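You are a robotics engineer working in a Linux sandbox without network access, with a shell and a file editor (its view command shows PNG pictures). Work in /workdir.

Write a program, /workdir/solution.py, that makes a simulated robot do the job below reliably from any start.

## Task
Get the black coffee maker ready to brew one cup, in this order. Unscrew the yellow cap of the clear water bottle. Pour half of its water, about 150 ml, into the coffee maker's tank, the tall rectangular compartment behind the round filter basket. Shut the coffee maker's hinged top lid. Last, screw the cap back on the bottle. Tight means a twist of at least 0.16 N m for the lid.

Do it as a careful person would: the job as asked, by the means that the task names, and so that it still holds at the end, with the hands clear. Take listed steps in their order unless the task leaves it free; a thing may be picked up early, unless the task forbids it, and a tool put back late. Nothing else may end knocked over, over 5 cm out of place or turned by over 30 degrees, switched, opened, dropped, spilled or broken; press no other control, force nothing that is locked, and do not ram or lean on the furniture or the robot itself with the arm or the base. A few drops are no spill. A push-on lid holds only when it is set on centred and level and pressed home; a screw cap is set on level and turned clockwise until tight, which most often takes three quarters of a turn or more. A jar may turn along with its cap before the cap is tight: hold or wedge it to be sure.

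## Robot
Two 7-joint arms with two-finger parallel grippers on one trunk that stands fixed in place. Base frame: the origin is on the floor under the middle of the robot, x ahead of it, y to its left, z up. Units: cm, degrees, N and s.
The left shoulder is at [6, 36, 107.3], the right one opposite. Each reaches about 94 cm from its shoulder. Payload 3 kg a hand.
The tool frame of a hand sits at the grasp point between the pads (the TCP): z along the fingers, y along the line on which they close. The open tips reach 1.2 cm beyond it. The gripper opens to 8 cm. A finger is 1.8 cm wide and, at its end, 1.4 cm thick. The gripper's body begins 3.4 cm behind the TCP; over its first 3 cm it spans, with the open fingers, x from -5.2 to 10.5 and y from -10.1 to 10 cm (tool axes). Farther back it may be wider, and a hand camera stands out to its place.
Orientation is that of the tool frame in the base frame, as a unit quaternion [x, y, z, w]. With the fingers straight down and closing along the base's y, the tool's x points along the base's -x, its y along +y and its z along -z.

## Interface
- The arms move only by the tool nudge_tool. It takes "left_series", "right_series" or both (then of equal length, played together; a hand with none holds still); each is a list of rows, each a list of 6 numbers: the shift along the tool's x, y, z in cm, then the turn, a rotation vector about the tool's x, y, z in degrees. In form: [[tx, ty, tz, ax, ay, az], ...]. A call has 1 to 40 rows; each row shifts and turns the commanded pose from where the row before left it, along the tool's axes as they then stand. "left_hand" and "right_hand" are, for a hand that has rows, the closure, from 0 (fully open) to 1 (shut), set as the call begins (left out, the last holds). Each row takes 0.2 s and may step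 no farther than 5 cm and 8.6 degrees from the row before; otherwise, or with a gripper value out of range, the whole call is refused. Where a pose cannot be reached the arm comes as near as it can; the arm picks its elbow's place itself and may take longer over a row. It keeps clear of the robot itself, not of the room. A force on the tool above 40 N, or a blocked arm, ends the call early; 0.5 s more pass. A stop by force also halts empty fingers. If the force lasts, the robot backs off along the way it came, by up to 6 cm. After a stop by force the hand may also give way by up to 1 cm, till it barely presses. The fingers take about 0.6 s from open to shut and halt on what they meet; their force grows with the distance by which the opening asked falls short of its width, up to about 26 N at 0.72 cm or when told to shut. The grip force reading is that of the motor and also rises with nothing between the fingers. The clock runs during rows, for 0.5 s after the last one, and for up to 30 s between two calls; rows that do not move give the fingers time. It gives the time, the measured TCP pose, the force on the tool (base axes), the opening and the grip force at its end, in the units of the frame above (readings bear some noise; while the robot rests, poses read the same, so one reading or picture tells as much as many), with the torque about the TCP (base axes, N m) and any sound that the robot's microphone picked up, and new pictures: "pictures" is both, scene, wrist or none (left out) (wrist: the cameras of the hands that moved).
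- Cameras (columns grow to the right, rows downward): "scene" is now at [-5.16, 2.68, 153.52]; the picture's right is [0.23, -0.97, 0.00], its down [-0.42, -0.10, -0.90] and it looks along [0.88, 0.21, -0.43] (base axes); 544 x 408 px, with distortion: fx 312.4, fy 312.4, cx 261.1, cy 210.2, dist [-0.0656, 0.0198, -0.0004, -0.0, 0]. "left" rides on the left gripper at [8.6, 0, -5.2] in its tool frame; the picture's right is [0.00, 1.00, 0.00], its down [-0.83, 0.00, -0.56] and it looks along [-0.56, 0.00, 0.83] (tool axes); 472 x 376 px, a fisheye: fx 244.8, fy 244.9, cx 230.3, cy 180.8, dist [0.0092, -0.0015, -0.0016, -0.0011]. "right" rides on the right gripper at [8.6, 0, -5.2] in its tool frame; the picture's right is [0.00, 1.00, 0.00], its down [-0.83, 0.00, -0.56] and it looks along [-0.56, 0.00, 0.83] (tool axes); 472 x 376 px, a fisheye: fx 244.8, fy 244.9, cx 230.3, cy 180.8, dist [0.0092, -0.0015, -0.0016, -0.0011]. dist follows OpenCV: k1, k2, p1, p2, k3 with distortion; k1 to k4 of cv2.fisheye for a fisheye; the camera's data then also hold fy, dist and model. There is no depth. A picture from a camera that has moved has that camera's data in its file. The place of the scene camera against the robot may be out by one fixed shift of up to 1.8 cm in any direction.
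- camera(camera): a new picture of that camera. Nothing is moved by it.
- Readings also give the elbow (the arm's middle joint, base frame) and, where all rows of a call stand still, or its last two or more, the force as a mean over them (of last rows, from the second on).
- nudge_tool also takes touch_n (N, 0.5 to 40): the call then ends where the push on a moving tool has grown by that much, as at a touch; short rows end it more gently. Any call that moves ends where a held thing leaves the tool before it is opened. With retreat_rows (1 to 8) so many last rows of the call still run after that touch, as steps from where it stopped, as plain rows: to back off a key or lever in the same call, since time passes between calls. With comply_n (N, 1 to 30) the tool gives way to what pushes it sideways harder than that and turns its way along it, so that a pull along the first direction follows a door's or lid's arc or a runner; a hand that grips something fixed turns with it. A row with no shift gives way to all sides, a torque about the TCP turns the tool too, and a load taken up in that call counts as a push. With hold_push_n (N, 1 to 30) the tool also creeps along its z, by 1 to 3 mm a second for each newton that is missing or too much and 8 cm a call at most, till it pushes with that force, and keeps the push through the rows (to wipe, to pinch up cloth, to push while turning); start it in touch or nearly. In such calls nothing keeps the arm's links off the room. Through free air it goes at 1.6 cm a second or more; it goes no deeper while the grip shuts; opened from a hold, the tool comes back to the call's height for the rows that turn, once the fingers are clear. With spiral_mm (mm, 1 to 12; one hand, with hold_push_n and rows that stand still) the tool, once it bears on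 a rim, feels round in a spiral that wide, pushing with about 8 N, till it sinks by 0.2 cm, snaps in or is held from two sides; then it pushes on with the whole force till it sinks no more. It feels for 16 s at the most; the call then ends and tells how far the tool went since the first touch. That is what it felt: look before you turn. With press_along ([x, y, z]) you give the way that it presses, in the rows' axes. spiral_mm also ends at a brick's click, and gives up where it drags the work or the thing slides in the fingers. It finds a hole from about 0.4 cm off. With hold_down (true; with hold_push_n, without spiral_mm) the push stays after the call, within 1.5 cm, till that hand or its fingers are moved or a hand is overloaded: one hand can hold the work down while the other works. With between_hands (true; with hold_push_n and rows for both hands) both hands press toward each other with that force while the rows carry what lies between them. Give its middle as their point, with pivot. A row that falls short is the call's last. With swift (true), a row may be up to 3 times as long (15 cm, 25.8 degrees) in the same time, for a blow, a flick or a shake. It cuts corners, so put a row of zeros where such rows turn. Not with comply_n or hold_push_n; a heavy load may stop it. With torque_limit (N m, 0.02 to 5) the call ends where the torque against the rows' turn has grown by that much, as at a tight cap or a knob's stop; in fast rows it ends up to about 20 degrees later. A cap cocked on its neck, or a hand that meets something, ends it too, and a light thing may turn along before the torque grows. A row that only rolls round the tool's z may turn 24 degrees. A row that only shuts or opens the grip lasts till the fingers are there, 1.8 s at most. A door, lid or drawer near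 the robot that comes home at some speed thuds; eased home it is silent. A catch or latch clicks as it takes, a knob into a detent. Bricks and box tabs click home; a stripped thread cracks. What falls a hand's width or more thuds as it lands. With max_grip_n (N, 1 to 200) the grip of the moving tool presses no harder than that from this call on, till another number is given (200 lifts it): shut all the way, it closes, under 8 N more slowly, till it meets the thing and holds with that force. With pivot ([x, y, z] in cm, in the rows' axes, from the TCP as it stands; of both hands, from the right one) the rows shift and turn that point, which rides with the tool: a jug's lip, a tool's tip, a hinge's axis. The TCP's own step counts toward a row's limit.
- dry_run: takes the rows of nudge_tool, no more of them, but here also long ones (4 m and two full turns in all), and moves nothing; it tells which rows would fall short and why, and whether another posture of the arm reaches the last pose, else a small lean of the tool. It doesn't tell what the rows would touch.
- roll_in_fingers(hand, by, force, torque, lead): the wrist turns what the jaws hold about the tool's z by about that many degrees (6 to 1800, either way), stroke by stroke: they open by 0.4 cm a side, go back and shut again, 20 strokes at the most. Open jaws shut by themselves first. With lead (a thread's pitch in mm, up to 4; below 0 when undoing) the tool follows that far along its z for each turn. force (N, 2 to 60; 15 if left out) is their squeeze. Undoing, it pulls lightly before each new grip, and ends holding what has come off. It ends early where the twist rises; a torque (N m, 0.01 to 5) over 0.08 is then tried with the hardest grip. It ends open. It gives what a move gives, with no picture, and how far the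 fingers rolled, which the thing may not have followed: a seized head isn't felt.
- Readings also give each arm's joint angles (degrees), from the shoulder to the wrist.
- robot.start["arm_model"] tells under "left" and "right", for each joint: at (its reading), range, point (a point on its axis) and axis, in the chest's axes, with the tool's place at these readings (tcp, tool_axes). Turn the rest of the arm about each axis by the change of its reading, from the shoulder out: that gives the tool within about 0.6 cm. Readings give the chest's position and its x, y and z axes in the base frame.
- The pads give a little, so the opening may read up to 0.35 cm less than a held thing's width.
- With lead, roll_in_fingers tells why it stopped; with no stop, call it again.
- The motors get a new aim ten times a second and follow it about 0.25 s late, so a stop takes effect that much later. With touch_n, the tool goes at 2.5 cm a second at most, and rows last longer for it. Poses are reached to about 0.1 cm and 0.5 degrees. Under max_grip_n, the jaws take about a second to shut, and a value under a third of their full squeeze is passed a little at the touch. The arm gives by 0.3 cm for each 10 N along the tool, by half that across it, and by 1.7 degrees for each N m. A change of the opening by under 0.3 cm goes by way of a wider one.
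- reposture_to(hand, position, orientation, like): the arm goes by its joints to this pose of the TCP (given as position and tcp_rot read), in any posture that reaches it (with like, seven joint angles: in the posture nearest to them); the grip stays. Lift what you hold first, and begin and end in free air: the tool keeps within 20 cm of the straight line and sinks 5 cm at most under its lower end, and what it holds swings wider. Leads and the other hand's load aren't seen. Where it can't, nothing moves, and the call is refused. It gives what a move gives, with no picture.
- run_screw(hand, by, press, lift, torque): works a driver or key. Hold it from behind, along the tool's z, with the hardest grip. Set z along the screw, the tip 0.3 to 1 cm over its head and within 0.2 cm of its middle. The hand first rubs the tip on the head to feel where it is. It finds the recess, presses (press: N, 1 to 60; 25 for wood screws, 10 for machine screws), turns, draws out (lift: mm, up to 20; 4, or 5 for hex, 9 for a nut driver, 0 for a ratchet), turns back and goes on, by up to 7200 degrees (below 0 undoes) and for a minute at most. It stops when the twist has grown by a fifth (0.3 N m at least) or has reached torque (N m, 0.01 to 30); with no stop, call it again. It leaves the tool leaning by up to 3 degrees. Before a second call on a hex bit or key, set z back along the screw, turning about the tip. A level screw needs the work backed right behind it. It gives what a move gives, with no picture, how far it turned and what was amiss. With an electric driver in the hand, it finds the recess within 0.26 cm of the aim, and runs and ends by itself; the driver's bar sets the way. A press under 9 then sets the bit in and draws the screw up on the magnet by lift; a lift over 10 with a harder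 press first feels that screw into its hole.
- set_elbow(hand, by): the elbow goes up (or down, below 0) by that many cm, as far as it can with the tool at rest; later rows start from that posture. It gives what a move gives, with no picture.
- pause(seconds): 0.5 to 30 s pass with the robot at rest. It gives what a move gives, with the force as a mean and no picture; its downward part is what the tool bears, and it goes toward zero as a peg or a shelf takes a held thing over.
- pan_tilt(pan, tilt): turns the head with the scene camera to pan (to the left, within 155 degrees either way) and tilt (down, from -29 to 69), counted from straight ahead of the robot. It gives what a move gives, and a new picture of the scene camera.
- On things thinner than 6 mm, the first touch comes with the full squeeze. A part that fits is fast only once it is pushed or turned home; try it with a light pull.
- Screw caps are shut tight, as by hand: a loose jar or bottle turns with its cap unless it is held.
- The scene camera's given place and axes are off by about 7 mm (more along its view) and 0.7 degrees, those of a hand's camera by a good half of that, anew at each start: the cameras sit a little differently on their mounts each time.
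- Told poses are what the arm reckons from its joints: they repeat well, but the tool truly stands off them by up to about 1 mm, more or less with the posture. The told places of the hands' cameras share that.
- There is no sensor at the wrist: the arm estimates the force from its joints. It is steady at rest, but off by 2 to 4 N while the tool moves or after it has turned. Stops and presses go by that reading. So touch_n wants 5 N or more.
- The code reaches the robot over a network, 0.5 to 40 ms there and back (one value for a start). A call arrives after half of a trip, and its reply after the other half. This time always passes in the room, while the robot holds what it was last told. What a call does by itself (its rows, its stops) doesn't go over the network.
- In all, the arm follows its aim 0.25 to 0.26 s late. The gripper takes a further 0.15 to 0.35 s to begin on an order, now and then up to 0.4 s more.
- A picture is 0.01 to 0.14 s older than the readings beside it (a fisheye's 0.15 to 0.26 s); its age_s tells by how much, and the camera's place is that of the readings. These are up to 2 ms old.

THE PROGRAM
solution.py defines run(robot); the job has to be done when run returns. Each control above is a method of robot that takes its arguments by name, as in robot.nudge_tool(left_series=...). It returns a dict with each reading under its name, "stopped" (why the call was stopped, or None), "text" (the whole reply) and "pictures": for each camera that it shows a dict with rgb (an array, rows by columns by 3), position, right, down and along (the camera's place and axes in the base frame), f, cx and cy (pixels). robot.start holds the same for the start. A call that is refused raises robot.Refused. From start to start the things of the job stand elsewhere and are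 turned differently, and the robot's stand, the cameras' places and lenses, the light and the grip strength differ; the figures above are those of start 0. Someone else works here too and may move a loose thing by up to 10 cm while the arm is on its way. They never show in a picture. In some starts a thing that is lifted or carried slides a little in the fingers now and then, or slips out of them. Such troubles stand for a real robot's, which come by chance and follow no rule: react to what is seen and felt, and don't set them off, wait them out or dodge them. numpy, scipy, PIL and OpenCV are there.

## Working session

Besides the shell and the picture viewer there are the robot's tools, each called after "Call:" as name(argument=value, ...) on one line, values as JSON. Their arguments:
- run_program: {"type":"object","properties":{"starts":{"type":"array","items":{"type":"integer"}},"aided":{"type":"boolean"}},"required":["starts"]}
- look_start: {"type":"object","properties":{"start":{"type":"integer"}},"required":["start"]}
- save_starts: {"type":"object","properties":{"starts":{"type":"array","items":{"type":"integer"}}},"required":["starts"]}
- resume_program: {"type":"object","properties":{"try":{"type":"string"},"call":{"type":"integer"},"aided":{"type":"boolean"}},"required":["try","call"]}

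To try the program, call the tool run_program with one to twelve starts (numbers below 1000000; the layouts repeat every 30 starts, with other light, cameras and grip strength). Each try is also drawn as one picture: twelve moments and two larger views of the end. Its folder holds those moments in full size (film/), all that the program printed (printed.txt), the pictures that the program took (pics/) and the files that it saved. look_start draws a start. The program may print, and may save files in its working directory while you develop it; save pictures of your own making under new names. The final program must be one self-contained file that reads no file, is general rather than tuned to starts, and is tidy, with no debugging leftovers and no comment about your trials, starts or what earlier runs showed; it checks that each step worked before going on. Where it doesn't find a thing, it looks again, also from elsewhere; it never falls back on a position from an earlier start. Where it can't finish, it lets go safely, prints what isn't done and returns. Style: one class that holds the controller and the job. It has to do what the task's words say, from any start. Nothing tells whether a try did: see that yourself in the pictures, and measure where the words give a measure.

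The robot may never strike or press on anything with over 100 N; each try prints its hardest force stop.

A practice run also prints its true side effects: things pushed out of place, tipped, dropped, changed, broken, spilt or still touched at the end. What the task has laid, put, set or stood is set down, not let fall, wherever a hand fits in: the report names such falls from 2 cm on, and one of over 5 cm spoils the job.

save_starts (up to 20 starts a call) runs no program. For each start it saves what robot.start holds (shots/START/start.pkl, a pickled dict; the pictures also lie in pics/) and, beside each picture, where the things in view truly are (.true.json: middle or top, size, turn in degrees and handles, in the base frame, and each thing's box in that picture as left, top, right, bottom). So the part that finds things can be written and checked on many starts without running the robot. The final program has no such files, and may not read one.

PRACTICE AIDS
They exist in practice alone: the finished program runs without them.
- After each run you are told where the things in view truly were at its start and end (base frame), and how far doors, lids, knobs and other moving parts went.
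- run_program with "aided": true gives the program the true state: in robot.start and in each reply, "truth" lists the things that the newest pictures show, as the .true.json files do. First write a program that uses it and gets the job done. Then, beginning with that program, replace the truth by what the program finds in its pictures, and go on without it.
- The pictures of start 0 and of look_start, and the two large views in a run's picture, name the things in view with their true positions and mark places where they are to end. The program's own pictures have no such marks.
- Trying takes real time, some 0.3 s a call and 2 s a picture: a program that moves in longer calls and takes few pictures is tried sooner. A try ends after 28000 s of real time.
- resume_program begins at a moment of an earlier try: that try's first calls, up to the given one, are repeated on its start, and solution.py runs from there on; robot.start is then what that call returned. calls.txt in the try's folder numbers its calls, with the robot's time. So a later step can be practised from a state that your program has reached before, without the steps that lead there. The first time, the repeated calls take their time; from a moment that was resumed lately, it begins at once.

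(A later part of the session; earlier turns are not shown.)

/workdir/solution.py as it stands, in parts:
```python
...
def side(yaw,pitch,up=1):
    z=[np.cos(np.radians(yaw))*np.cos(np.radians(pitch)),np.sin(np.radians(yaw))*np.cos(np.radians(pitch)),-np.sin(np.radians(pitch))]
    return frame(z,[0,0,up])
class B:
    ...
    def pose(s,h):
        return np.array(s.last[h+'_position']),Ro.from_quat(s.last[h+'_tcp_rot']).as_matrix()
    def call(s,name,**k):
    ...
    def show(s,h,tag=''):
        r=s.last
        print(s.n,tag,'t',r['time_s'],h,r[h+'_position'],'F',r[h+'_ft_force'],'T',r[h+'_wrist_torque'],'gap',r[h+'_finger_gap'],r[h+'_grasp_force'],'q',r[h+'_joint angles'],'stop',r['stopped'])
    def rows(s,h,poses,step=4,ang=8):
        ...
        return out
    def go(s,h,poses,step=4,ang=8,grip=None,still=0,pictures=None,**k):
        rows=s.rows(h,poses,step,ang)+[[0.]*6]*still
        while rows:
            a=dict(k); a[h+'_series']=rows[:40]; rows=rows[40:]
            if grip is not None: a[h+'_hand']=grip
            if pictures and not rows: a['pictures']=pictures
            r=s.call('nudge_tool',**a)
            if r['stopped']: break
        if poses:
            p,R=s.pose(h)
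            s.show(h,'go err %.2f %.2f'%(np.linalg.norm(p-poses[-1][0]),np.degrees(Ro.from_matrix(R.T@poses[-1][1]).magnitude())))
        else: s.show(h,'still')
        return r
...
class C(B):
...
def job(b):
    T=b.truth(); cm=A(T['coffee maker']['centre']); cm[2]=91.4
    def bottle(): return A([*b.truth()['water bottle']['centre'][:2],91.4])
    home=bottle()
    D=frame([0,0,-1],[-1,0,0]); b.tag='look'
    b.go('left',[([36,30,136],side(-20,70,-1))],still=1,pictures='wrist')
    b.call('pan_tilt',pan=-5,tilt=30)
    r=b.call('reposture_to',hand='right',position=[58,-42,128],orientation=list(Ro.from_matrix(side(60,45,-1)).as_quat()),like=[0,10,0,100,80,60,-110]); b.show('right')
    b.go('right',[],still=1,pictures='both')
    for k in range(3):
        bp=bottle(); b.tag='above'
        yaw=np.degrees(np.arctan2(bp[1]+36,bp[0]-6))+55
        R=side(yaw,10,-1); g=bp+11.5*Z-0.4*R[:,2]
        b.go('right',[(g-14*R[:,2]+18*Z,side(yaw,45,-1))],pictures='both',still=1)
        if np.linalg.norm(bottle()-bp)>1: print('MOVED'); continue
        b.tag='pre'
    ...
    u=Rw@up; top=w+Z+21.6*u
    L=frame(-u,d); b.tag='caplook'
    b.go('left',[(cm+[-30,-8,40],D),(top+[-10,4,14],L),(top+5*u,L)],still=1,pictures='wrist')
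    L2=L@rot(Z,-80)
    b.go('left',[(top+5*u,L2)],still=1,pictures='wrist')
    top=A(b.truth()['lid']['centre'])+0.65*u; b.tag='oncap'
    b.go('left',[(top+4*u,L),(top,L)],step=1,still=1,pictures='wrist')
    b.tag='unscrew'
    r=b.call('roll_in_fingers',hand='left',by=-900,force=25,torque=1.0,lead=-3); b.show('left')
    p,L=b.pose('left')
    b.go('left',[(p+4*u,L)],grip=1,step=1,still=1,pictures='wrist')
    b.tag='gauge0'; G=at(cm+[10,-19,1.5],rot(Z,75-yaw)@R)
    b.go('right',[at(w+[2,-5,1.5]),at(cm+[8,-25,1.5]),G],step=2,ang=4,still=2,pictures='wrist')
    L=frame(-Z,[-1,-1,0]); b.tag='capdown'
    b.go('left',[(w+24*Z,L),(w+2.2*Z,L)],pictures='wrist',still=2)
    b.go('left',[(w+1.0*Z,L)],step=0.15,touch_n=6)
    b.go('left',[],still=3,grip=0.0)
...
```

```bash
cd /workdir/dev; cat > job.py <<'E'
"""Get the coffee maker ready: uncap the bottle, pour half into the tank, shut the lid, recap.

The right hand holds the bottle from the side, with its camera low, where it sees the label's
lower edge and the water line. The left hand works the cap and the lid. Units: cm, degrees, N.
"""
import itertools

import cv2
import numpy as np
from scipy.ndimage import map_coordinates
from scipy.spatial.transform import Rotation

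X, Y, Z = np.eye(3)


class CoffeeJob:
    LEFT_SHOULDER = np.array([6.0, 36.0, 107.3])
    RIGHT_SHOULDER = np.array([6.0, -36.0, 107.3])

    # The bottle: heights above its foot.
    BOTTLE_RADIUS = 3.2
    FULL_LEVEL = 10.55
    HALF_LEVEL = 5.4
    LABEL_EDGE = 6.15
    GRIP_HEIGHT = 11.5
    MOUTH = 21.3
    CAP_TOP = 21.6
    # Yellow cylinders, as (height of the middle, length): the cap, the neck's ring, and both.
    CAP = (20.95, 1.3)
    RING = (19.83, 0.4)
    CAP_AND_RING = (20.55, 1.8)

    # The coffee maker's frame: origin on the counter under its middle, x to its back.
    HINGE = np.array([0.0, 7.9, 30.9])
    OVER_TANK = np.array([8.6, -4.0, 35.3])
    WORK_SPOT = np.array([-12.5, -20.5, 0.0])
    REST_SPOT = np.array([8.0, -26.0, 0.0])

    LEAN = 10.0             # of the bottle toward the left shoulder, to bring the cap within reach
    CARRY_HEIGHT = 2.5
    POUR_TILT = 91.2        # leaves about half of the water in the bottle
    LEVEL_PER_DEGREE = 0.75

    def __init__(self, robot):
        self.robot = robot
        self.reply = robot.start
        self.mount = {}         # each hand camera's offset from its given place, in tool axes
        self.machine = None     # x, y, z of the counter, yaw
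        self.bottle = None      # the bottle's foot, where it was last seen or stood
        self.home = None        # the foot and the hand's yaw where the bottle was first taken
        self.hold = None        # how the bottle sits in the right hand
        self.edge = None        # where a standing bottle's label edge shows in the right camera
        self.capped = True
        self.tilted = None      # the farthest tilt of the pour so far

    # ------------------------------------------------------------------ geometry

    @staticmethod
    def unit(vector):
        return np.asarray(vector, float) / np.linalg.norm(vector)

    def turn(self, axis, degrees):
        return Rotation.from_rotvec(self.unit(axis) * np.radians(degrees)).as_matrix()

    def frame(self, z, x):
        """Axes with the given z, and x as near to the given one as can be."""
        z = self.unit(z)
        x = self.unit(x - z * np.dot(x, z))
        return np.column_stack([x, np.cross(z, x), z])

    def pointing(self, yaw, pitch):
        """Tool axes with the fingers toward yaw and down by pitch, the camera beneath them."""
        return self.turn(Z, yaw) @ self.turn(Y, pitch) @ self.frame(X, -Z)

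    def at(self, point):
        """A point of the coffee maker's frame, in the base frame."""
        return self.machine[:3] + self.turn(Z, self.machine[3]) @ point

    def from_machine(self, point):
        return (point - self.machine[:3]) @ self.turn(Z, self.machine[3])

    def toward_left(self, point, degrees):
        """The turn that leans an upright thing at point toward the left shoulder."""
        return self.turn(np.cross(Z, self.LEFT_SHOULDER - point), degrees)

    # ------------------------------------------------------------------ motion

    def call(self, control, **arguments):
        reply = getattr(self.robot, control)(**arguments)
        self.reply = {**self.reply, **reply}
        return reply["stopped"] or ""

    def pose(self, hand):
        return (np.array(self.reply[hand + "_position"]),
                Rotation.from_quat(self.reply[hand + "_tcp_rot"]).as_matrix())

    def gap(self, hand):
        return self.reply[hand + "_finger_gap"]

    @staticmethod
    def row(start, end):
        turn = Rotation.from_matrix(start[1].T @ end[1]).as_rotvec()
        return np.r_[(end[0] - start[0]) @ start[1], np.degrees(turn)]

    def move(self, hand, poses, step=3.5, turn=6.5, grip=None, still=0, look=False, **options):
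        """Go through poses in straight lines. Tells whether a touch that was asked for came."""
        path = [self.pose(hand)]
        for end in poses:
            (position, axes), whole = path[-1], self.row(path[-1], end)
            count = max(np.linalg.norm(whole[:3]) / step, np.linalg.norm(whole[3:]) / turn, 1)
            path += [(position + part * (end[0] - position),
                      axes @ Rotation.from_rotvec(part * np.radians(whole[3:])).as_matrix())
                     for part in np.linspace(0, 1, int(np.ceil(count)) + 1)[1:]]
        path = path[1:] + path[-1:] * max(still, 2 * look)
        if grip is not None:
            options[hand + "_hand"] = grip
        while path:
            part, path = path[:40], path[40:]
            if look and not path:
                options["pictures"] = "wrist"
            rows = [self.row(a, b).tolist() for a, b in zip([self.pose(hand)] + part, part)]
            stopped = self.call("nudge_tool", **{hand + "_series": rows}, **options)
            if stopped and "touch_n" in options:
                return True
            miss = self.row(self.pose(hand), part[-1])
            if stopped or np.linalg.norm(miss[:3]) > 1.2 or np.linalg.norm(miss[3:]) > 2:
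                raise RuntimeError(stopped or f"the {hand} hand fell short of its way")
        return False

    def touch(self, hand, end, force=6):
        return self.move(hand, [end], step=0.15, still=2, touch_n=force)

    def set_grip(self, hand, closure):
        self.move(hand, [], grip=closure, still=6, look=True)

    def back_off(self, hand, distance, **options):
        position, axes = self.pose(hand)
        self.move(hand, [(position - distance * axes[:, 2], axes)], step=1.2, **options)

    # ------------------------------------------------------------------ vision

    def view(self, camera, fresh=False):
        """A camera's picture with its place, and a map for each colour that matters."""
        if fresh or camera not in self.reply["pictures"]:
            self.call("camera", camera=camera)
        picture = self.reply["pictures"][camera]
        eye = np.array(picture["position"], float)
        if camera in self.mount:
            eye += self.pose(camera)[1] @ self.mount[camera]
        r, g, b = cv2.split(cv2.GaussianBlur(np.float32(picture["rgb"]), (0, 0), 0.7))
        yellow = (g - b - 0.7 * abs(r - g)) / (g + 30)
        warm = r - 0.5 * b
        return dict(picture, eye=eye,
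                    axes=np.array([picture[name] for name in ("right", "down", "along")]),
                    yellow=np.clip((yellow - 0.15) / 0.25, 0, 1) * (r > 1.05 * g),
                    green=np.clip(((g - r) / (g + r + 20) + 0.02) / 0.12, 0, 1),
                    black=np.clip((0.6 - warm / np.median(warm)) / 0.3, 0, 1),
                    pale=np.log(b + 15))

    @staticmethod
    def project(view, points):
        """Rows and columns of points in a view."""
        x, y, z = np.moveaxis((points - view["eye"]) @ view["axes"].T, -1, 0)
        off, k = np.hypot(x, y) + 1e-9, view["dist"]
        if view["model"] == "fisheye":
            t, terms = np.minimum(np.arctan2(off, z), 1.5), [k[3], k[2], k[1], k[0], 1]
        else:
            t, terms = np.minimum(off / np.maximum(z, 1e-6), 2.0), [k[4], k[1], k[0], 1]
        scale = t * np.polyval(terms, t * t) / off
        return view["cy"] + view["fy"] * scale * y, view["cx"] + view["f"] * scale * x

    def sample(self, view, colour, points):
        return map_coordinates(view[colour], self.project(view, points), order=1, cval=np.nan)

    def contrast(self, view, colour, inner, outer, shifts):
        """For each shift, how much more of a colour the inner points show than the outer."""
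        inside, outside = (self.sample(view, colour, p + shifts[:, None]) for p in (inner, outer))
        return np.clip(np.nan_to_num(inside - outside), -1, 1).mean(axis=1)

    @staticmethod
    def search(score, guess, span, step, rounds=4):
        """The best of a grid over guess +- span, then a climb in ever finer steps."""
        best, span, top = np.array(guess, float), np.array(span, float), -np.inf
        while rounds:
            ticks = [step * np.arange(-n, n + 1) for n in np.ceil(span / step)]
            trials = best + np.array(list(itertools.product(*ticks)))
            scores = np.concatenate([score(trials[i:i + 1000])
                                     for i in range(0, len(trials), 1000)])
            if scores.max() <= top + 1e-4:
                step, rounds = step / 2, rounds - 1
            best, top, span = trials[scores.argmax()], scores.max(), np.sign(span) * step
        return best, top

    def calibrate(self, hand):
        """Find how a hand's camera sits on its mount from the white flanks of the fingers."""
        view = self.view(hand)
        view["pale"] = cv2.GaussianBlur(view["pale"], (0, 0), 1.5)
        tcp, axes = self.pose(hand)
        # Edges of a flank, as (distance from the pad's face, tool z); white is on their right.
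        edges = np.array([[(0.93, -0.45), (0.93, 0.85)], [(1.05, 0.98), (1.33, 0.98)],
                          [(1.45, 0.85), (1.45, -0.45)], [(1.66, -0.7), (2.6, -2.08)],
                          [(2.68, -2.3), (2.68, -2.9)]])

        def beside(margin):
            y, z = np.vstack([np.linspace(a, b, 7) + margin * self.unit([b[1] - a[1], a[0] - b[0]])
                              for a, b in edges]).T
            flank = np.column_stack([np.full(len(y), 0.9), y + self.gap(hand) / 2, z])
            return tcp + np.vstack([flank, flank * [1, -1, 1]]) @ axes.T

        inner, outer = beside(0.1), beside(-0.1)
        offset, score = self.search(
            lambda offsets: self.contrast(view, "pale", inner, outer, -offsets @ axes.T),
            [0, 0, 0], [1.3, 1.2, 1.7], 0.12)
        if score > 0.35:
            self.mount[hand] = offset

    def fit_yellow(self, views, guess, axis, length, span):
        """The middle of a yellow cylinder near guess, and its score in the poorest view."""
        outlines = []
        for view in views:
            sight = view["eye"] - guess
            near, across, _ = self.frame(axis, sight).T
            graze = np.arccos(min(1.55 / (sight @ near), 1))
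            angle = np.r_[np.linspace(-graze, graze, 14), np.linspace(graze, 2 * np.pi - graze, 14),
                          [-graze, graze] * 3]
            level = np.sign(sight @ axis) * np.r_[[-1] * 14, [1] * 14, np.repeat([-0.5, 0, 0.5], 2)]
            radial = np.outer(np.cos(angle), near) + np.outer(np.sin(angle), across)
            outlines.append([(1.55 + margin) * radial + np.outer(level * (length + margin) / 2, axis)
                             for margin in (-0.13, 0.13)])

        def scores(middles):
            return np.array([self.contrast(view, "yellow", *outline, middles)
                             for view, outline in zip(views, outlines)])

        middle, _ = self.search(lambda middles: scores(middles).mean(axis=0), guess, span, 0.2)
        return middle, scores(middle[None]).min()

    def patch(self, view, colour, middles, radius, surround):
        """For each middle, how much more of a colour a round patch shows than its surround."""
        sight = middles - view["eye"]
        across = np.cross(sight, Z)
        across, up = (v / np.linalg.norm(v, axis=1)[:, None]
                      for v in (across, np.cross(across, sight)))
        angle = np.linspace(0, 2 * np.pi, 8, endpoint=False)[:, None, None]
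        circle = np.cos(angle) * across + np.sin(angle) * up
        inner, outer = (np.nan_to_num(self.sample(view, colour, middles + size * circle))
                        for size in (radius, surround))
        return (inner - outer).mean(axis=0)

    def spot_bottle(self, view, guess, reach):
        """The foot of the standing bottle within reach of guess, or None."""
        if not self.capped:
            height, length = self.RING
            ring, score = self.fit_yellow([view], guess + height * Z, Z, length, [reach, reach, 0])
            return ring - height * Z if score > 0.27 else None

        def likeness(feet):
            cap = self.patch(view, "yellow", feet + self.CAP_AND_RING[0] * Z, 1.0, 2.4)
            label = self.patch(view, "pale", feet + 9 * Z, 1.8, 5.5)
            return cap * np.clip(0.3 + 2 * label, 0, 1)

        foot, score = self.search(likeness, guess, [reach, reach, 0], 0.7, rounds=2)
        return foot if score > 0.5 else None

    def label_edge(self, view, foot, axis):
        """The height along the bottle at which the label's green lower edge shows, or None."""
        arc = foot + self.near_wall(view, foot, axis, 36)
        (height,), score = self.search(
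            lambda heights: self.contrast(view, "green", arc + 0.06 * axis, arc - 0.06 * axis,
                                          heights * axis), [5.0], [3.5], 0.04, rounds=2)
        return height if score > 0.22 else None

    def near_wall(self, view, foot, axis, degrees):
        near, across, _ = self.frame(axis, view["eye"] - foot).T
        angle = np.radians(np.arange(-degrees, degrees + 1, 2))
        return self.BOTTLE_RADIUS * (np.outer(np.cos(angle), near) + np.outer(np.sin(angle), across))

    def water_level(self):
        """The level of the tilted bottle's water, were it upright; None if the label hides it."""
        view = self.view("right")
        foot, axis = self.held_bottle()
        edge = self.label_edge(view, foot, axis)
        if edge is None:
            raise RuntimeError("the bottle's label is out of sight")
        wall = self.near_wall(view, foot, axis, 50)
        levels = np.arange(3.0, 8.0, 0.03)
        heights = levels[:, None] - wall[:, 2] / axis[2]
        line = foot + wall + heights[..., None] * axis
        below, above = (self.sample(view, "pale", line + side * axis) for side in (-0.07, 0.07))
        bare = (heights < edge - 0.25) & (self.sample(view, "green", line + 0.1 * axis) < 0.5)
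        steps = np.clip(np.nan_to_num(below - above), -0.3, 0.3)
        scores = (steps * bare).sum(axis=1) / (bare.sum(axis=1) + 6)
        return levels[scores.argmax()] + self.LABEL_EDGE - edge if scores.max() > 0.085 else None

    @staticmethod
    def disc(radius, height):
        angle = np.linspace(0, 2 * np.pi, 24, endpoint=False)
        return [-3.9, 0, height] + radius * (np.outer(np.cos(angle), X) + np.outer(np.sin(angle), Y))

    @staticmethod
    def box(xs, half_width, heights):
        return np.array(list(itertools.product(xs, (-half_width, half_width), heights)))

    def body_solids(self):
        """The coffee maker's base, tank and filter basket, each as a convex solid's corners."""
        return [np.vstack([self.disc(8.3, 0.1), self.disc(6.7, 2.2),
                           self.box([12.1], 7.7, [0.1, 2.2])]),
                self.box([4.4, 11.8], 7.2, np.linspace(3, 30.2, 12)),
                np.vstack([self.disc(5.3, 21.8), self.disc(7.4, 30.2)])]

    def silhouette(self, view, solids, place):
        mask = np.zeros(view["black"].shape, np.uint8)
        for solid in solids:
            rows, columns = self.project(view, place[:3] + solid @ self.turn(Z, place[3]).T)
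            hull = cv2.convexHull(np.int32(np.column_stack([columns, rows]) * 16))
            cv2.fillConvexPoly(mask, hull, 1, shift=4)
        return mask > 0

    def fit_machine(self, views, guess, span):
        """The coffee maker's x, y, z and yaw near guess (free where span is not 0), or None."""
        solids = self.body_solids()
        corners = (np.vstack(solids)[::2] - 15 * Z) @ self.turn(Z, guess[3]).T
        inner, outer = (15 * Z + corners * size for size in ([0.85, 0.85, 0.93], [1.4, 1.5, 1.2]))
        rough, _ = self.search(
            lambda places: sum(self.contrast(view, "black", inner, outer, places) for view in views),
            guess[:3], span[:3], 2.0, rounds=1)
        rough, scale = np.r_[rough, guess[3]], np.array([1, 1, 1, 5])
        areas = [self.silhouette(view, solids, rough).sum() + 1 for view in views]

        def overlap(place):
            return np.mean([(2 * view["black"][self.silhouette(view, solids, place)] - 1).sum() / area
                            for view, area in zip(views, areas)]) - 0.002 * abs(place[3])

        place, score = self.search(lambda places: [overlap(p * scale) for p in places],
                                   rough / scale, np.sign(span), 1.0, rounds=3)
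        return place * scale if score > 0.35 else None

    def lid_angle(self, view):
        lid = np.vstack([self.disc(7.6, 30.7), self.disc(7.6, 31.5),
                         self.box([12.0], 7.6, [30.7, 31.5])]) - self.HINGE
        body = self.silhouette(view, self.body_solids(), self.machine)

        def darkness(angle):
            mask = self.silhouette(view, [self.HINGE + lid @ self.turn(-X, angle).T], self.machine)
            return (view["black"][mask & ~body] - 0.35).sum()

        return max(range(0, 125, 5), key=darkness)

    # ------------------------------------------------------------------ finding things

    def survey(self):
        """Spread the arms, so that their cameras see the counter from two sides."""
        for hand in ("left", "right"):
            if hand not in self.mount:
                self.calibrate(hand)
        self.call("pan_tilt", pan=-5, tilt=30)
        for swing in (0, 20, -20):
            self.move("left", [([36, 30, 136], self.pointing(swing - 20, 70))], look=True)
            views = [self.view("left")]
            outlook = (np.array([58.0, -42.0, 128.0]), self.pointing(swing + 60, 45))
            if not swing:
                self.call("reposture_to", hand="right", position=outlook[0].tolist(),
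                          orientation=Rotation.from_matrix(outlook[1]).as_quat().tolist(),
                          like=[0, 10, 0, 100, 80, 60, -110])
            self.move("right", [outlook], look=True)
            views.append(self.view("right"))
            self.machine = self.fit_machine(views, [70, 5, 88, 0], [28, 35, 16, 1])
            if self.machine is not None:
                return
        raise RuntimeError("the coffee maker is not in sight")

    def find_bottle(self):
        """Look over the counter beside the coffee maker, from several places if need be."""
        for outlook in (None, (-16, -56, 45, 55), (0, -56, 42, 80), (-22, -40, 45, 30)):
            if outlook:
                axes = self.pointing(self.machine[3] + outlook[3], 62)
                self.move("right", [(self.at(outlook[:3]), axes)], look=True)
            for camera in ("right", "left"):
                self.bottle = self.spot_bottle(self.view(camera), self.at([3, -30, 0]), 25)
                if self.bottle is not None:
                    return
        raise RuntimeError("no standing bottle is in sight")

    def machine_moved(self):
        """Look from the left hand whether the coffee maker still stands where it stood."""
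        for camera in ("left", "scene"):
            place = self.fit_machine([self.view(camera)], self.machine, [12, 12, 0, 0])
            if place is not None:
                moved = np.linalg.norm(place - self.machine) > 2
                self.machine = place if moved else self.machine
                return moved
        raise RuntimeError("the coffee maker is no longer in sight")

    # ------------------------------------------------------------------ the bottle

    def grasp_pose(self, yaw, back=0.0):
        axes = self.pointing(yaw, 10)
        return self.bottle + self.GRIP_HEIGHT * Z - (0.4 + back) * axes[:, 2], axes

    def over_grasp(self, yaw):
        return self.grasp_pose(yaw, 14)[0] + 18 * Z, self.pointing(yaw, 45)

    def take_bottle(self):
        """Come at the bottle in stages, making sure at each that it is still there."""
        if self.hold:
            return
        for _ in range(6):
            if self.bottle is None:
                self.find_bottle()
            expected = self.bottle
            ahead = expected - self.RIGHT_SHOULDER
            yaw = np.degrees(np.arctan2(ahead[1], ahead[0])) + 55
            self.move("right", [self.over_grasp(yaw)], grip=0, look=True)
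            views = [self.view("right")]
            self.bottle = self.spot_bottle(views[0], expected, 13)
            if self.bottle is None or np.linalg.norm(self.bottle - expected) > 3:
                continue
            self.move("right", [self.grasp_pose(yaw, 9)], look=True)
            if self.capped:
                height, length = self.CAP_AND_RING
                top, score = self.fit_yellow(views + [self.view("right")], self.bottle + height * Z,
                                             Z, length, [2.4, 2.4, 1.6])
                if score < 0.18:
                    continue
                self.bottle = top - height * Z
            self.move("right", [self.grasp_pose(yaw, 7), self.grasp_pose(yaw)], step=1.5, look=True)
            if self.grip_bottle(yaw):
                if self.home is None:
                    self.home, self.machine[2] = (self.bottle, yaw), self.bottle[2]
                return
            self.leave_bottle()
        raise RuntimeError("the bottle could not be gripped")

    def grip_bottle(self, yaw):
        """Shut the open fingers on the bottle that stands between them."""
        for _ in range(4):
            view = self.view("right")
            edge = self.label_edge(view, self.bottle, Z)
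            if edge is None:
                return False
            if self.edge is None or abs(edge - self.edge) < 0.1:
                break
            # The edge is above the camera: the nearer the bottle stands, the higher it shows.
            sight = self.bottle - view["eye"]
            to_wall = np.linalg.norm(sight[:2]) - self.BOTTLE_RADIUS
            farther = to_wall * ((self.edge + sight[2]) / max(edge + sight[2], 0.5) - 1)
            self.bottle = self.bottle + np.clip(farther, -2, 1.5) * self.unit(sight * [1, 1, 0])
            self.move("right", [self.grasp_pose(yaw)], step=0.5, still=4, look=True)
        self.set_grip("right", 1)
        edge = self.label_edge(self.view("right"), self.bottle, Z)
        if edge is None or abs(edge - self.LABEL_EDGE) > 0.9 or not 5.8 < self.gap("right") < 6.6:
            return False
        tcp, axes = self.pose("right")
        self.edge = self.edge or edge
        self.hold = dict(foot=(self.bottle - tcp) @ axes, axes=self.turn(Z, -yaw) @ axes, edge=edge)
        return True

    def leave_bottle(self):
        self.set_grip("right", 0)
        self.hold = None
        self.back_off("right", 9)
        self.move("right", [self.over_grasp(self.hand_yaw())], look=True)

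    def hand_yaw(self):
        fingers = self.pose("right")[1][:, 2]
        return np.degrees(np.arctan2(fingers[1], fingers[0]))

    def held_bottle(self):
        """The foot and the axis of the bottle in the right hand."""
        tcp, axes = self.pose("right")
        return tcp + axes @ self.hold["foot"], axes @ self.hold["axes"][2]

    def holding(self, foot, yaw, tilt=np.eye(3)):
        """The right hand's pose that puts the bottle's foot there."""
        axes = tilt @ self.turn(Z, yaw) @ self.hold["axes"]
        return foot - axes @ self.hold["foot"], axes

    def slip(self):
        """How far the label has moved in the picture since the bottle was gripped."""
        if self.gap("right") < 4.5:
            raise RuntimeError("the bottle has left the fingers")
        edge = self.label_edge(self.view("right"), *self.held_bottle())
        return 3.0 if edge is None else abs(edge - self.hold["edge"])

    def stand_bottle(self, foot, yaw, lean=0.0):
        """Lower the bottle from over that place until the counter bears it."""
        tilt = self.toward_left(foot, lean)
        raised = foot + self.BOTTLE_RADIUS * np.sin(np.radians(lean)) * Z
        margin = min(0.7 + 1.5 * self.slip(), 3.5)
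        self.move("right", [self.holding(raised + margin * Z, yaw, tilt)], step=1, turn=3)
        if not self.touch("right", self.holding(raised - 1.2 * Z, yaw, tilt)):
            raise RuntimeError("the bottle found no counter under it")
        self.bottle = foot

    def regrip(self, foot, yaw):
        """Stand the bottle, let it right itself, and grip it anew."""
        self.stand_bottle(foot, yaw)
        self.set_grip("right", 0)
        self.hold = None
        self.move("right", [self.grasp_pose(yaw)], step=0.5, still=4, look=True)
        if not self.grip_bottle(yaw):
            self.leave_bottle()
            self.take_bottle()

    def lift_bottle(self):
        self.take_bottle()
        for _ in range(4):
            yaw = self.hand_yaw()
            self.move("right", [self.holding(self.bottle + self.CARRY_HEIGHT * Z, yaw)],
                      step=1, turn=3, look=True)
            if self.slip() < 0.2:
                return
            self.regrip(self.bottle, yaw)
        raise RuntimeError("the bottle keeps sliding in the fingers")

    def move_bottle(self, foot, yaw, lean=0.0):
        """Carry the bottle low, round the pot's handle and the cord, and stand it there."""
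        for _ in range(4):
            self.lift_bottle()
            way = [(foot, yaw)]
            if np.linalg.norm(foot - self.bottle) > 4:
                lane = [self.at(np.minimum(self.from_machine(end), [np.inf, -24, np.inf]))
                        for end in (self.bottle, foot)]
                way = [(lane[0], self.hand_yaw()), (lane[1], yaw)] + way
            self.move("right", [self.holding(place + self.CARRY_HEIGHT * Z, angle)
                                for place, angle in way], step=2, turn=4, look=True)
            if self.slip() < 0.2:
                self.stand_bottle(foot, yaw, lean)
                return
            self.regrip(foot, yaw)
        raise RuntimeError("the bottle keeps sliding in the fingers")

    def brace_bottle(self):
        self.move_bottle(self.at(self.WORK_SPOT), self.machine[3] + 75, self.LEAN)

    def rest_bottle(self):
        if np.linalg.norm(self.bottle - self.at(self.REST_SPOT)) > 3:
            self.move_bottle(self.at(self.REST_SPOT), self.machine[3] + 70)

    # ------------------------------------------------------------------ the cap

    def cap_axes(self, axis, roll):
        """Left tool axes down along axis; with no roll the camera is on the shoulder's side."""
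        toward = (self.LEFT_SHOULDER - self.at(self.WORK_SPOT)) * [1, 1, 0]
        return self.frame(-axis, toward) @ self.turn(Z, roll)

    def over_work(self, height, roll=-85, lean=LEAN):
        spot = self.at(self.WORK_SPOT)
        axis = self.toward_left(spot, lean) @ Z
        return spot + height * axis, self.cap_axes(axis, roll)

    def left_way(self):
        """The left hand's way round the coffee maker's front, from its post to the work spot."""
        return [(self.at([-28, 18, 42]), self.pointing(self.machine[3] - 15, 58)),
                (self.at([-28, -12, 37]), self.pointing(self.machine[3] + 10, 82)),
                self.over_work(30)]

    def left_at_work(self):
        return self.from_machine(self.pose("left")[0])[1] < -10

    def left_to_work(self):
        way = self.left_way()[1:]
        if self.left_at_work():
            low = self.from_machine(self.pose("left")[0])[2] < 13
            way = [self.over_work(14, lean=self.LEAN / 2)] * int(low) + way[1:]
        self.move("left", way)

    def left_to_post(self):
        way = self.left_way()[:1]
        if self.left_at_work():
            self.left_to_work()
            way = self.left_way()[1::-1]
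        self.move("left", way, grip=0, look=True)

    def look_at_top(self):
        """Two views of the braced bottle's top, from the left hand rolled by a right angle."""
        foot, axis = self.held_bottle()
        views = []
        for roll in (-85, 0):
            pose = foot + (self.CAP_TOP + 5) * axis, self.cap_axes(axis, roll)
            self.move("left", [pose], look=True)
            views.append(self.view("left"))
        return views

    def fit_top(self, views, part):
        """Where the top of a tight cap is, the bottle's axis, and the score of that part's fit."""
        foot, axis = self.held_bottle()
        middle, score = self.fit_yellow(views, foot + part[0] * axis, axis, part[1], [2, 2, 1.4])
        axis = self.unit(middle - foot - self.GRIP_HEIGHT * axis)
        return middle + (self.CAP_TOP - part[0]) * axis, axis, score

    def cap_depth(self):
        """How far the top of the cap in the left hand lies beyond the TCP; None if it has none."""
        if not 2.6 < self.gap("left") < 3.6:
            return None
        tcp, axes = self.pose("left")
        view = self.view("left")
        view.update(eye=(view["eye"] - tcp) @ axes, axes=view["axes"] @ axes)
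        middle, _ = self.fit_yellow([view], 0.8 * Z, Z, self.CAP[1], [0, 0, 1.2])
        return middle[2] - self.CAP[1] / 2

    def lay_cap(self):
        """Set the cap in the left hand down on the work spot."""
        self.left_to_work()
        self.rest_bottle()
        self.move("left", [self.over_work(14, lean=self.LEAN / 2), self.over_work(2.8, lean=0)])
        self.touch("left", self.over_work(0.6, lean=0))
        self.set_grip("left", 0)
        self.back_off("left", 5)

    def spot_cap(self):
        """The point of the counter under the loose cap, seen from one camera or another."""
        for camera in ("left", "scene"):
            view = self.view(camera)
            middle, score = self.search(
                lambda middles: self.patch(view, "yellow", middles, 0.9, 2.6),
                self.at([2, -26, self.CAP[1] / 2]), [22, 24, 0], 0.6, rounds=2)
            if score > 0.5:
                return middle - self.CAP[1] / 2 * Z
        return None

    def pick_cap(self):
        self.rest_bottle()
        for _ in range(5):
            self.left_to_work()
            place = self.spot_cap()
            if place is None:
                self.left_to_post()
                place = self.spot_cap()
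                if place is None:
                    raise RuntimeError("the cap is not in sight")
                self.left_to_work()
            axes = self.cap_axes(Z, -85)
            self.move("left", [self.over_work(14, lean=self.LEAN / 2), (place + 6 * Z, axes)],
                      grip=0, look=True)
            half = self.CAP[1] / 2 * Z
            middle, score = self.fit_yellow([self.view("left")], place + half, Z, self.CAP[1],
                                            [4, 4, 0])
            if score < 0.5:
                continue
            self.move("left", [(middle + 3 * Z, axes), (middle + half + 0.05 * Z, axes)], step=1)
            self.set_grip("left", 1)
            self.back_off("left", 2, look=True)
            depth = self.cap_depth()
            if depth is not None and depth < 0.35:
                self.left_to_work()
                return
            self.touch("left", (middle + half, axes))
            self.set_grip("left", 0)
            self.back_off("left", 5)
        raise RuntimeError("the cap could not be picked up")

    def seat_cap(self):
        """Set the held cap on the neck, and make sure that it has sunk over the rim."""
        for _ in range(4):
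            top, axis, score = self.fit_top(self.look_at_top(), self.RING)
            depth = self.cap_depth()
            if depth is None:
                raise RuntimeError("the cap has left the fingers")
            if score < 0.2:
                raise RuntimeError("the bottle's neck is not in sight")
            home, axes = top + depth * axis, self.cap_axes(axis, 0)
            self.move("left", [(home + 3 * axis, axes), (home + 1.6 * axis, axes)], step=1, still=2)
            self.move("left", [(home + 1.5 * axis, axes), (home - 0.3 * axis, axes)],
                      step=0.1, still=2, touch_n=6)
            if (self.pose("left")[0] - home) @ axis > 0.55:
                self.call("nudge_tool", left_series=[[0.0] * 6] * 5, hold_push_n=6, spiral_mm=5)
            if (self.pose("left")[0] - home) @ axis < 0.55:
                return
            self.back_off("left", 3)
        raise RuntimeError("the cap would not sit on the neck")

    # ------------------------------------------------------------------ the steps of the job

    def unscrew_cap(self):
        if self.machine is None:
            self.survey()
        self.brace_bottle()
        self.left_to_work()
        views = self.look_at_top()
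        top, axis, score = self.fit_top(views, self.CAP_AND_RING)
        if score > 0.6:
            axes = self.cap_axes(axis, 0)
            self.move("left", [(top + 3 * axis, axes), (top, axes)], step=1, still=1)
            self.call("roll_in_fingers", hand="left", by=-900, force=25, torque=1.0, lead=-3)
            if self.gap("left") > 3.5:
                raise RuntimeError("the cap has not come off its thread")
            self.back_off("left", 4, grip=1, look=True)
            self.capped = False
            if self.cap_depth() is None:
                raise RuntimeError("the cap has left the fingers")
            self.lay_cap()
        elif self.fit_top(views, self.RING)[2] < 0.2:
            raise RuntimeError("the bottle's top is not in sight")
        self.capped = False

    def pour_pose(self, tilt):
        """The right hand's pose with the bottle tilted that far on its way over the tank."""
        toward = self.turn(Z, self.machine[3] + 100) @ X
        tilting = self.turn(np.cross(Z, toward), tilt)
        mouth = (self.at(self.OVER_TANK) - np.interp(tilt, [0, 45, 73], [14, 8, 0]) * toward
                 + np.interp(tilt, [0, 45, 70, 90], [-3, 0, 0.8, -0.5]) * Z)
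        yaw = self.machine[3] + np.interp(tilt, [0, 75], [55, 38])
        return self.holding(mouth - self.MOUTH * tilting @ Z, yaw, tilting)

    def pour_way(self, start, end, degrees):
        count = int(np.ceil(abs(end - start) / degrees))
        return [self.pour_pose(tilt) for tilt in np.linspace(start, end, count + 1)]

    def end_pour(self):
        """Right the bottle, and stand it on the rest spot."""
        tilt = np.degrees(np.arccos(min(self.held_bottle()[1][2], 1)))
        foot, yaw = self.at(self.REST_SPOT), self.machine[3] + 70
        self.move("right", self.pour_way(tilt, 0, 6) + [self.holding(foot + 6 * Z, yaw)],
                  step=2, look=True)
        self.stand_bottle(foot, yaw)

    def next_tilt(self):
        """The tilt that should leave half of the water, or None when that is what is left."""
        if self.tilted is None:
            return self.POUR_TILT
        level = self.water_level()
        if level is not None and level < self.HALF_LEVEL + 0.35:
            poured = 150 * (self.FULL_LEVEL - level) / (self.FULL_LEVEL - self.HALF_LEVEL)
            print(f"The water line shows about {poured:.0f} ml poured.")
            return None
        if self.tilted > self.POUR_TILT + 5:
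            raise RuntimeError("the water line does not come down to the half mark")
        excess = 1.3 if level is None else level - self.HALF_LEVEL - 0.15
        return self.tilted + excess / self.LEVEL_PER_DEGREE

    def pour_half(self):
        """Tilt to the angle that leaves half, read the water line, and top up as needed."""
        self.left_to_post()
        self.machine_moved()
        for _ in range(4):
            self.rest_bottle()
            self.lift_bottle()
            try:
                self.move("right", self.pour_way(0, 30, 5), step=2, still=4, look=True)
                while True:
                    tilt = self.next_tilt()
                    if tilt is None:
                        return
                    if self.slip() > 0.5 or self.machine_moved():
                        break
                    self.move("right", self.pour_way(30, 79, 3), step=2, look=True)
                    slip = self.slip()
                    if slip > 0.5:
                        break
                    if self.tilted is None:
                        # A bottle that has moved in the fingers may be tilted more than the hand.
                        tilt -= 8 * max(slip - 0.15, 0)
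                    self.tilted = tilt
                    way = self.pour_way(79, tilt, 0.45)
                    self.move("right", way + way[-1:] * 12 + self.pour_way(tilt, 30, 5),
                              step=2, still=6, look=True)
            finally:
                self.end_pour()
        raise RuntimeError("the bottle keeps sliding in the fingers")

    def lid_pose(self, angle, off=2.4):
        """The left hand's pose with its shut fingers on the back of the lid, open that far."""
        position = self.at(self.HINGE + self.turn(-X, angle) @ [-7, -11, off])
        axes = self.turn(Z, self.machine[3]) @ self.turn(-X, 0.85 * angle) @ self.pointing(0, 58)
        return position, axes

    def shut_lid(self):
        for force in (6, 9, 12):
            self.left_to_post()
            self.machine_moved()
            angle = self.lid_angle(self.view("left")) + 5
            front = self.at(-16 * X) - self.machine[:3]
            position, axes = self.lid_pose(angle, 7)
            self.move("left", [(position + front, axes), (position, axes)], grip=1)
            try:
                self.move("left", [self.lid_pose(a) for a in range(max(angle, 10), 9, -5)], step=1.1)
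                touched = self.touch("left", self.lid_pose(-6), force)
                pressed_home = touched and self.pose("left")[0][2] < self.lid_pose(0, 3.0)[0][2]
            finally:
                position, axes = self.pose("left")
                position = position - 6 * axes[:, 2]
                self.move("left", [(position, axes), (position + front, axes)])
            self.left_to_post()
            if pressed_home and self.lid_angle(self.view("left")) < 20:
                return
        raise RuntimeError("the lid does not stay shut")

    def screw_cap_on(self):
        if not self.capped:
            self.pick_cap()
            self.brace_bottle()
            self.seat_cap()
            self.capped = True
        else:
            self.left_to_work()
            self.brace_bottle()
            top, axis, score = self.fit_top(self.look_at_top(), self.CAP_AND_RING)
            if score < 0.6:
                self.capped = False
                raise RuntimeError("the cap is not on the bottle")
            axes = self.cap_axes(axis, 0)
            self.move("left", [(top + 3 * axis, axes), (top, axes)], step=1, still=1)
        stopped = self.call("roll_in_fingers", hand="left", by=900, force=25, torque=0.3, lead=3)
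        self.set_grip("left", 0)
        self.back_off("left", 5, look=True)
        if "torque asked for" not in stopped:
            raise RuntimeError("the cap has not come tight")
        if self.fit_top([self.view("left")], self.CAP_AND_RING)[2] < 0.6:
            raise RuntimeError("the cap does not sit square on the bottle")

    def put_bottle_back(self):
        self.left_to_post()
        self.move_bottle(*self.home)
        self.leave_bottle()
        if self.spot_bottle(self.view("right"), self.bottle, 13) is None:
            raise RuntimeError("the bottle is not seen standing")

    def let_go(self):
        """Set down what the hands hold, and take them away from the things."""
        if self.machine is None:
            return
        if self.left_at_work():
            if self.capped or self.cap_depth() is None:
                self.set_grip("left", 0)
            self.back_off("left", 4)
            self.left_to_work()
        if self.hold:
            foot = self.held_bottle()[0]
            self.bottle = np.r_[foot[:2], self.machine[2]]
            if self.gap("right") > 4.5:
                self.stand_bottle(self.bottle, self.hand_yaw())
            else:
                self.leave_bottle()
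        if self.cap_depth() is not None:
            self.lay_cap()
        self.left_to_post()
        if self.hold:
            self.leave_bottle()

    def run(self):
        steps = [self.unscrew_cap, self.pour_half, self.shut_lid, self.screw_cap_on,
                 self.put_bottle_back]
        setbacks = 0
        while steps and setbacks < 4:
            try:
                steps[0]()
                steps.pop(0)
            except (RuntimeError, self.robot.Refused) as trouble:
                setbacks += 1
                print(f"Setback: {trouble}")
                try:
                    self.let_go()
                except (RuntimeError, self.robot.Refused) as further:
                    print(f"While letting go: {further}")
        if steps:
            print("Not done:", ", ".join(step.__name__.replace("_", " ") for step in steps))


def run(robot):
    CoffeeJob(robot).run()
E
cat > wrap.py <<'E'

# ---- practice logging only
import pickle, sys, traceback, functools
np.set_printoptions(suppress=True, linewidth=200, precision=2)
LOG = []; TXT = []
def _fmt(x):
    if isinstance(x, (tuple, list)): return '(' + ', '.join(_fmt(y) for y in x) + ')'
    return '%.2f' % x if isinstance(x, (float, np.floating)) else str(x)
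class Dev(CoffeeJob):
    def call(self, control, **a):
        st = [f.name for f in traceback.extract_stack()]
        st = [n for n in st[len(st) - 1 - st[::-1].index('run'):] if n not in ('run', 'call', 'w', 'move')]
        tag = '>'.join(st)
        try: r = getattr(self.robot, control)(**a)
        except Exception as e:
            TXT.append('REFUSED %s %s' % (tag, e)); raise
        self.reply = {**self.reply, **r}
        LOG.append(dict(self.reply, **{k: r.get(k) for k in ('heard', 'truth')}, tag=tag, n=len(LOG), control=control, keys=list(r),
                        state={k: v for k, v in self.__dict__.items() if k not in ('robot', 'reply')}))
        LOG[-1]['state'] = pickle.loads(pickle.dumps(LOG[-1]['state']))
        h = a.get('hand') or ('left' if 'left_series' in a else 'right' if 'right_series' in a else None)
        o = '%d t%.0f %s' % (len(LOG) - 1, self.reply['time_s'], tag)
        if h:
            p, R = self.pose(h)
            o += ' %s %s g%.2f F%.0f' % (h[0].upper(), p, self.gap(h), np.linalg.norm(self.reply[h + '_ft_force']))
            T = {t['name']: t for t in r.get('truth') or []}
            n = 'lid' if h == 'left' else 'water bottle'
            if n in T:
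                v = (np.array(T[n]['centre']) - p) @ R
                if np.linalg.norm(v) < 7: o += ' in%s tilt%s' % (v, T[n]['tilt'])
            if h == 'left' and 'lid' in T and 'water bottle' in T:
                d = np.linalg.norm(np.array(T['lid']['centre']) - T['water bottle']['centre']) - 10.35
                if abs(d) < 2 and T['lid']['centre'][2] > 108: o += ' up%.2f rel%d' % (d, (T['lid']['yaw'] - T['water bottle']['yaw']) % 360)
        ex = {k: str(v)[:70] for k, v in r.items() if not k.startswith(('left_', 'right_', 'chest', 'head')) and 'joints allow' not in k and k not in ('text', 'pictures', 'truth', 'time_s') and v is not None}
        TXT.append(o + (' ' + str(ex) if ex else ''))
        return r['stopped'] or ''
def _wrap(name):
    f = getattr(CoffeeJob, name)
    @functools.wraps(f)
    def w(self, *a, **k):
        x = f(self, *a, **k); TXT.append('      %s -> %s' % (name, _fmt(x))); return x
    setattr(Dev, name, w)
for _n in 'fit_yellow spot_bottle water_level fit_machine lid_angle slip fit_top cap_depth spot_cap next_tilt'.split():
    if hasattr(CoffeeJob, _n): _wrap(_n)
_print = print
def print(*a):
    _print(*a); TXT.append('PRINT ' + ' '.join(map(str, a)))
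def run(robot):
    LOG.append(dict(robot.start, tag='start', n=0))
    try: Dev(robot).run()
    finally:
        pickle.dump(LOG, open('log.pkl', 'wb')); open('trace.txt', 'w').write('\n'.join(TXT) + '\n')
E
cat job.py wrap.py > ../solution.py; python3 -c "import sys; sys.path.insert(0,'..'); import solution"; df -h /workdir | tail -1; du -sh ../runs
```

```text
/dev/vda        252G  2.1G   80G   3% /
670M	../runs
```

Call:
run_program(starts=[0,15], aided=true)

```text
start 0: the program ran to its end; ended at 282 s after 100 calls; force stops 0; side effects: none; picture: runs/009_start0/film.png
truly, at the start (base frame, cm): water bottle middle [82.0, -9.4, 102.0], turned -166.0 degrees; coffee maker middle [70.9, 7.0, 106.6], turned -90.0 degrees; coffee maker lid middle [71.1, 16.7, 130.0], turned to 100.0 degrees (shut 0.0, open 100.0)
truly, at the end (base frame, cm): water bottle middle [81.8, -9.5, 102.0], turned -163.0 degrees; coffee maker middle [70.9, 7.0, 106.6], turned -90.0 degrees; coffee maker lid middle [71.1, 7.0, 122.7], turned to -0.0 degrees (shut 0.0, open 100.0); lid middle [81.8, -9.5, 112.4], turned 102.0 degrees; coffee maker plug middle [91.0, -7.0, 93.5], turned -90.0 degrees; coffee pot middle [65.4, 5.0, 102.7], turned -125.0 degrees; coffee maker cord middle [88.0, -2.5, 92.5]
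truly, parts that move: coffee maker lid turns from 0 (shut) to 100 (open) degrees: 100 at the start, -0 to 100 on the way, -0 at the end; coffee maker switch turns from 0 (shut) to 16 (open) degrees: 0 at the start, 0 to 0 on the way, -0 at the end
The water line shows about 148 ml poured.

start 15: the program ran to its end; ended at 909 s after 318 calls; force stops 0; side effects: none; picture: runs/009_start15/film.png
truly, at the start (base frame, cm): water bottle middle [84.0, -27.7, 102.0], turned 131.0 degrees; coffee maker middle [75.9, 7.0, 106.6], turned -90.0 degrees; coffee maker lid middle [76.1, 16.7, 130.0], turned to 100.0 degrees (shut 0.0, open 100.0)
truly, at the end (base frame, cm): water bottle middle [82.7, -19.0, 102.0], turned 143.0 degrees; coffee maker middle [75.9, 7.0, 106.6], turned -90.0 degrees; coffee maker lid middle [76.1, 7.0, 122.7], turned to -0.0 degrees (shut 0.0, open 100.0); lid middle [63.1, -12.6, 92.0], turned 54.0 degrees; coffee maker plug middle [96.0, -7.0, 93.5], turned -89.0 degrees; coffee maker cord middle [89.8, -3.8, 93.1]; coffee pot middle [70.4, 5.0, 102.7], turned -125.0 degrees
truly, parts that move: coffee maker lid turns from 0 (shut) to 100 (open) degrees: 100 at the start, -0 to 100 on the way, -0 at the end; coffee maker switch turns from 0 (shut) to 16 (open) degrees: 0 at the start, 0 to 0 on the way, 0 at the end
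The water line shows about 153 ml poured.
Setback: the cap would not sit on the neck
Setback: the cap would not sit on the neck
Setback: the cap would not sit on the neck
Setback: the cap would not sit on the neck
Not done: screw cap on, put bottle back
```

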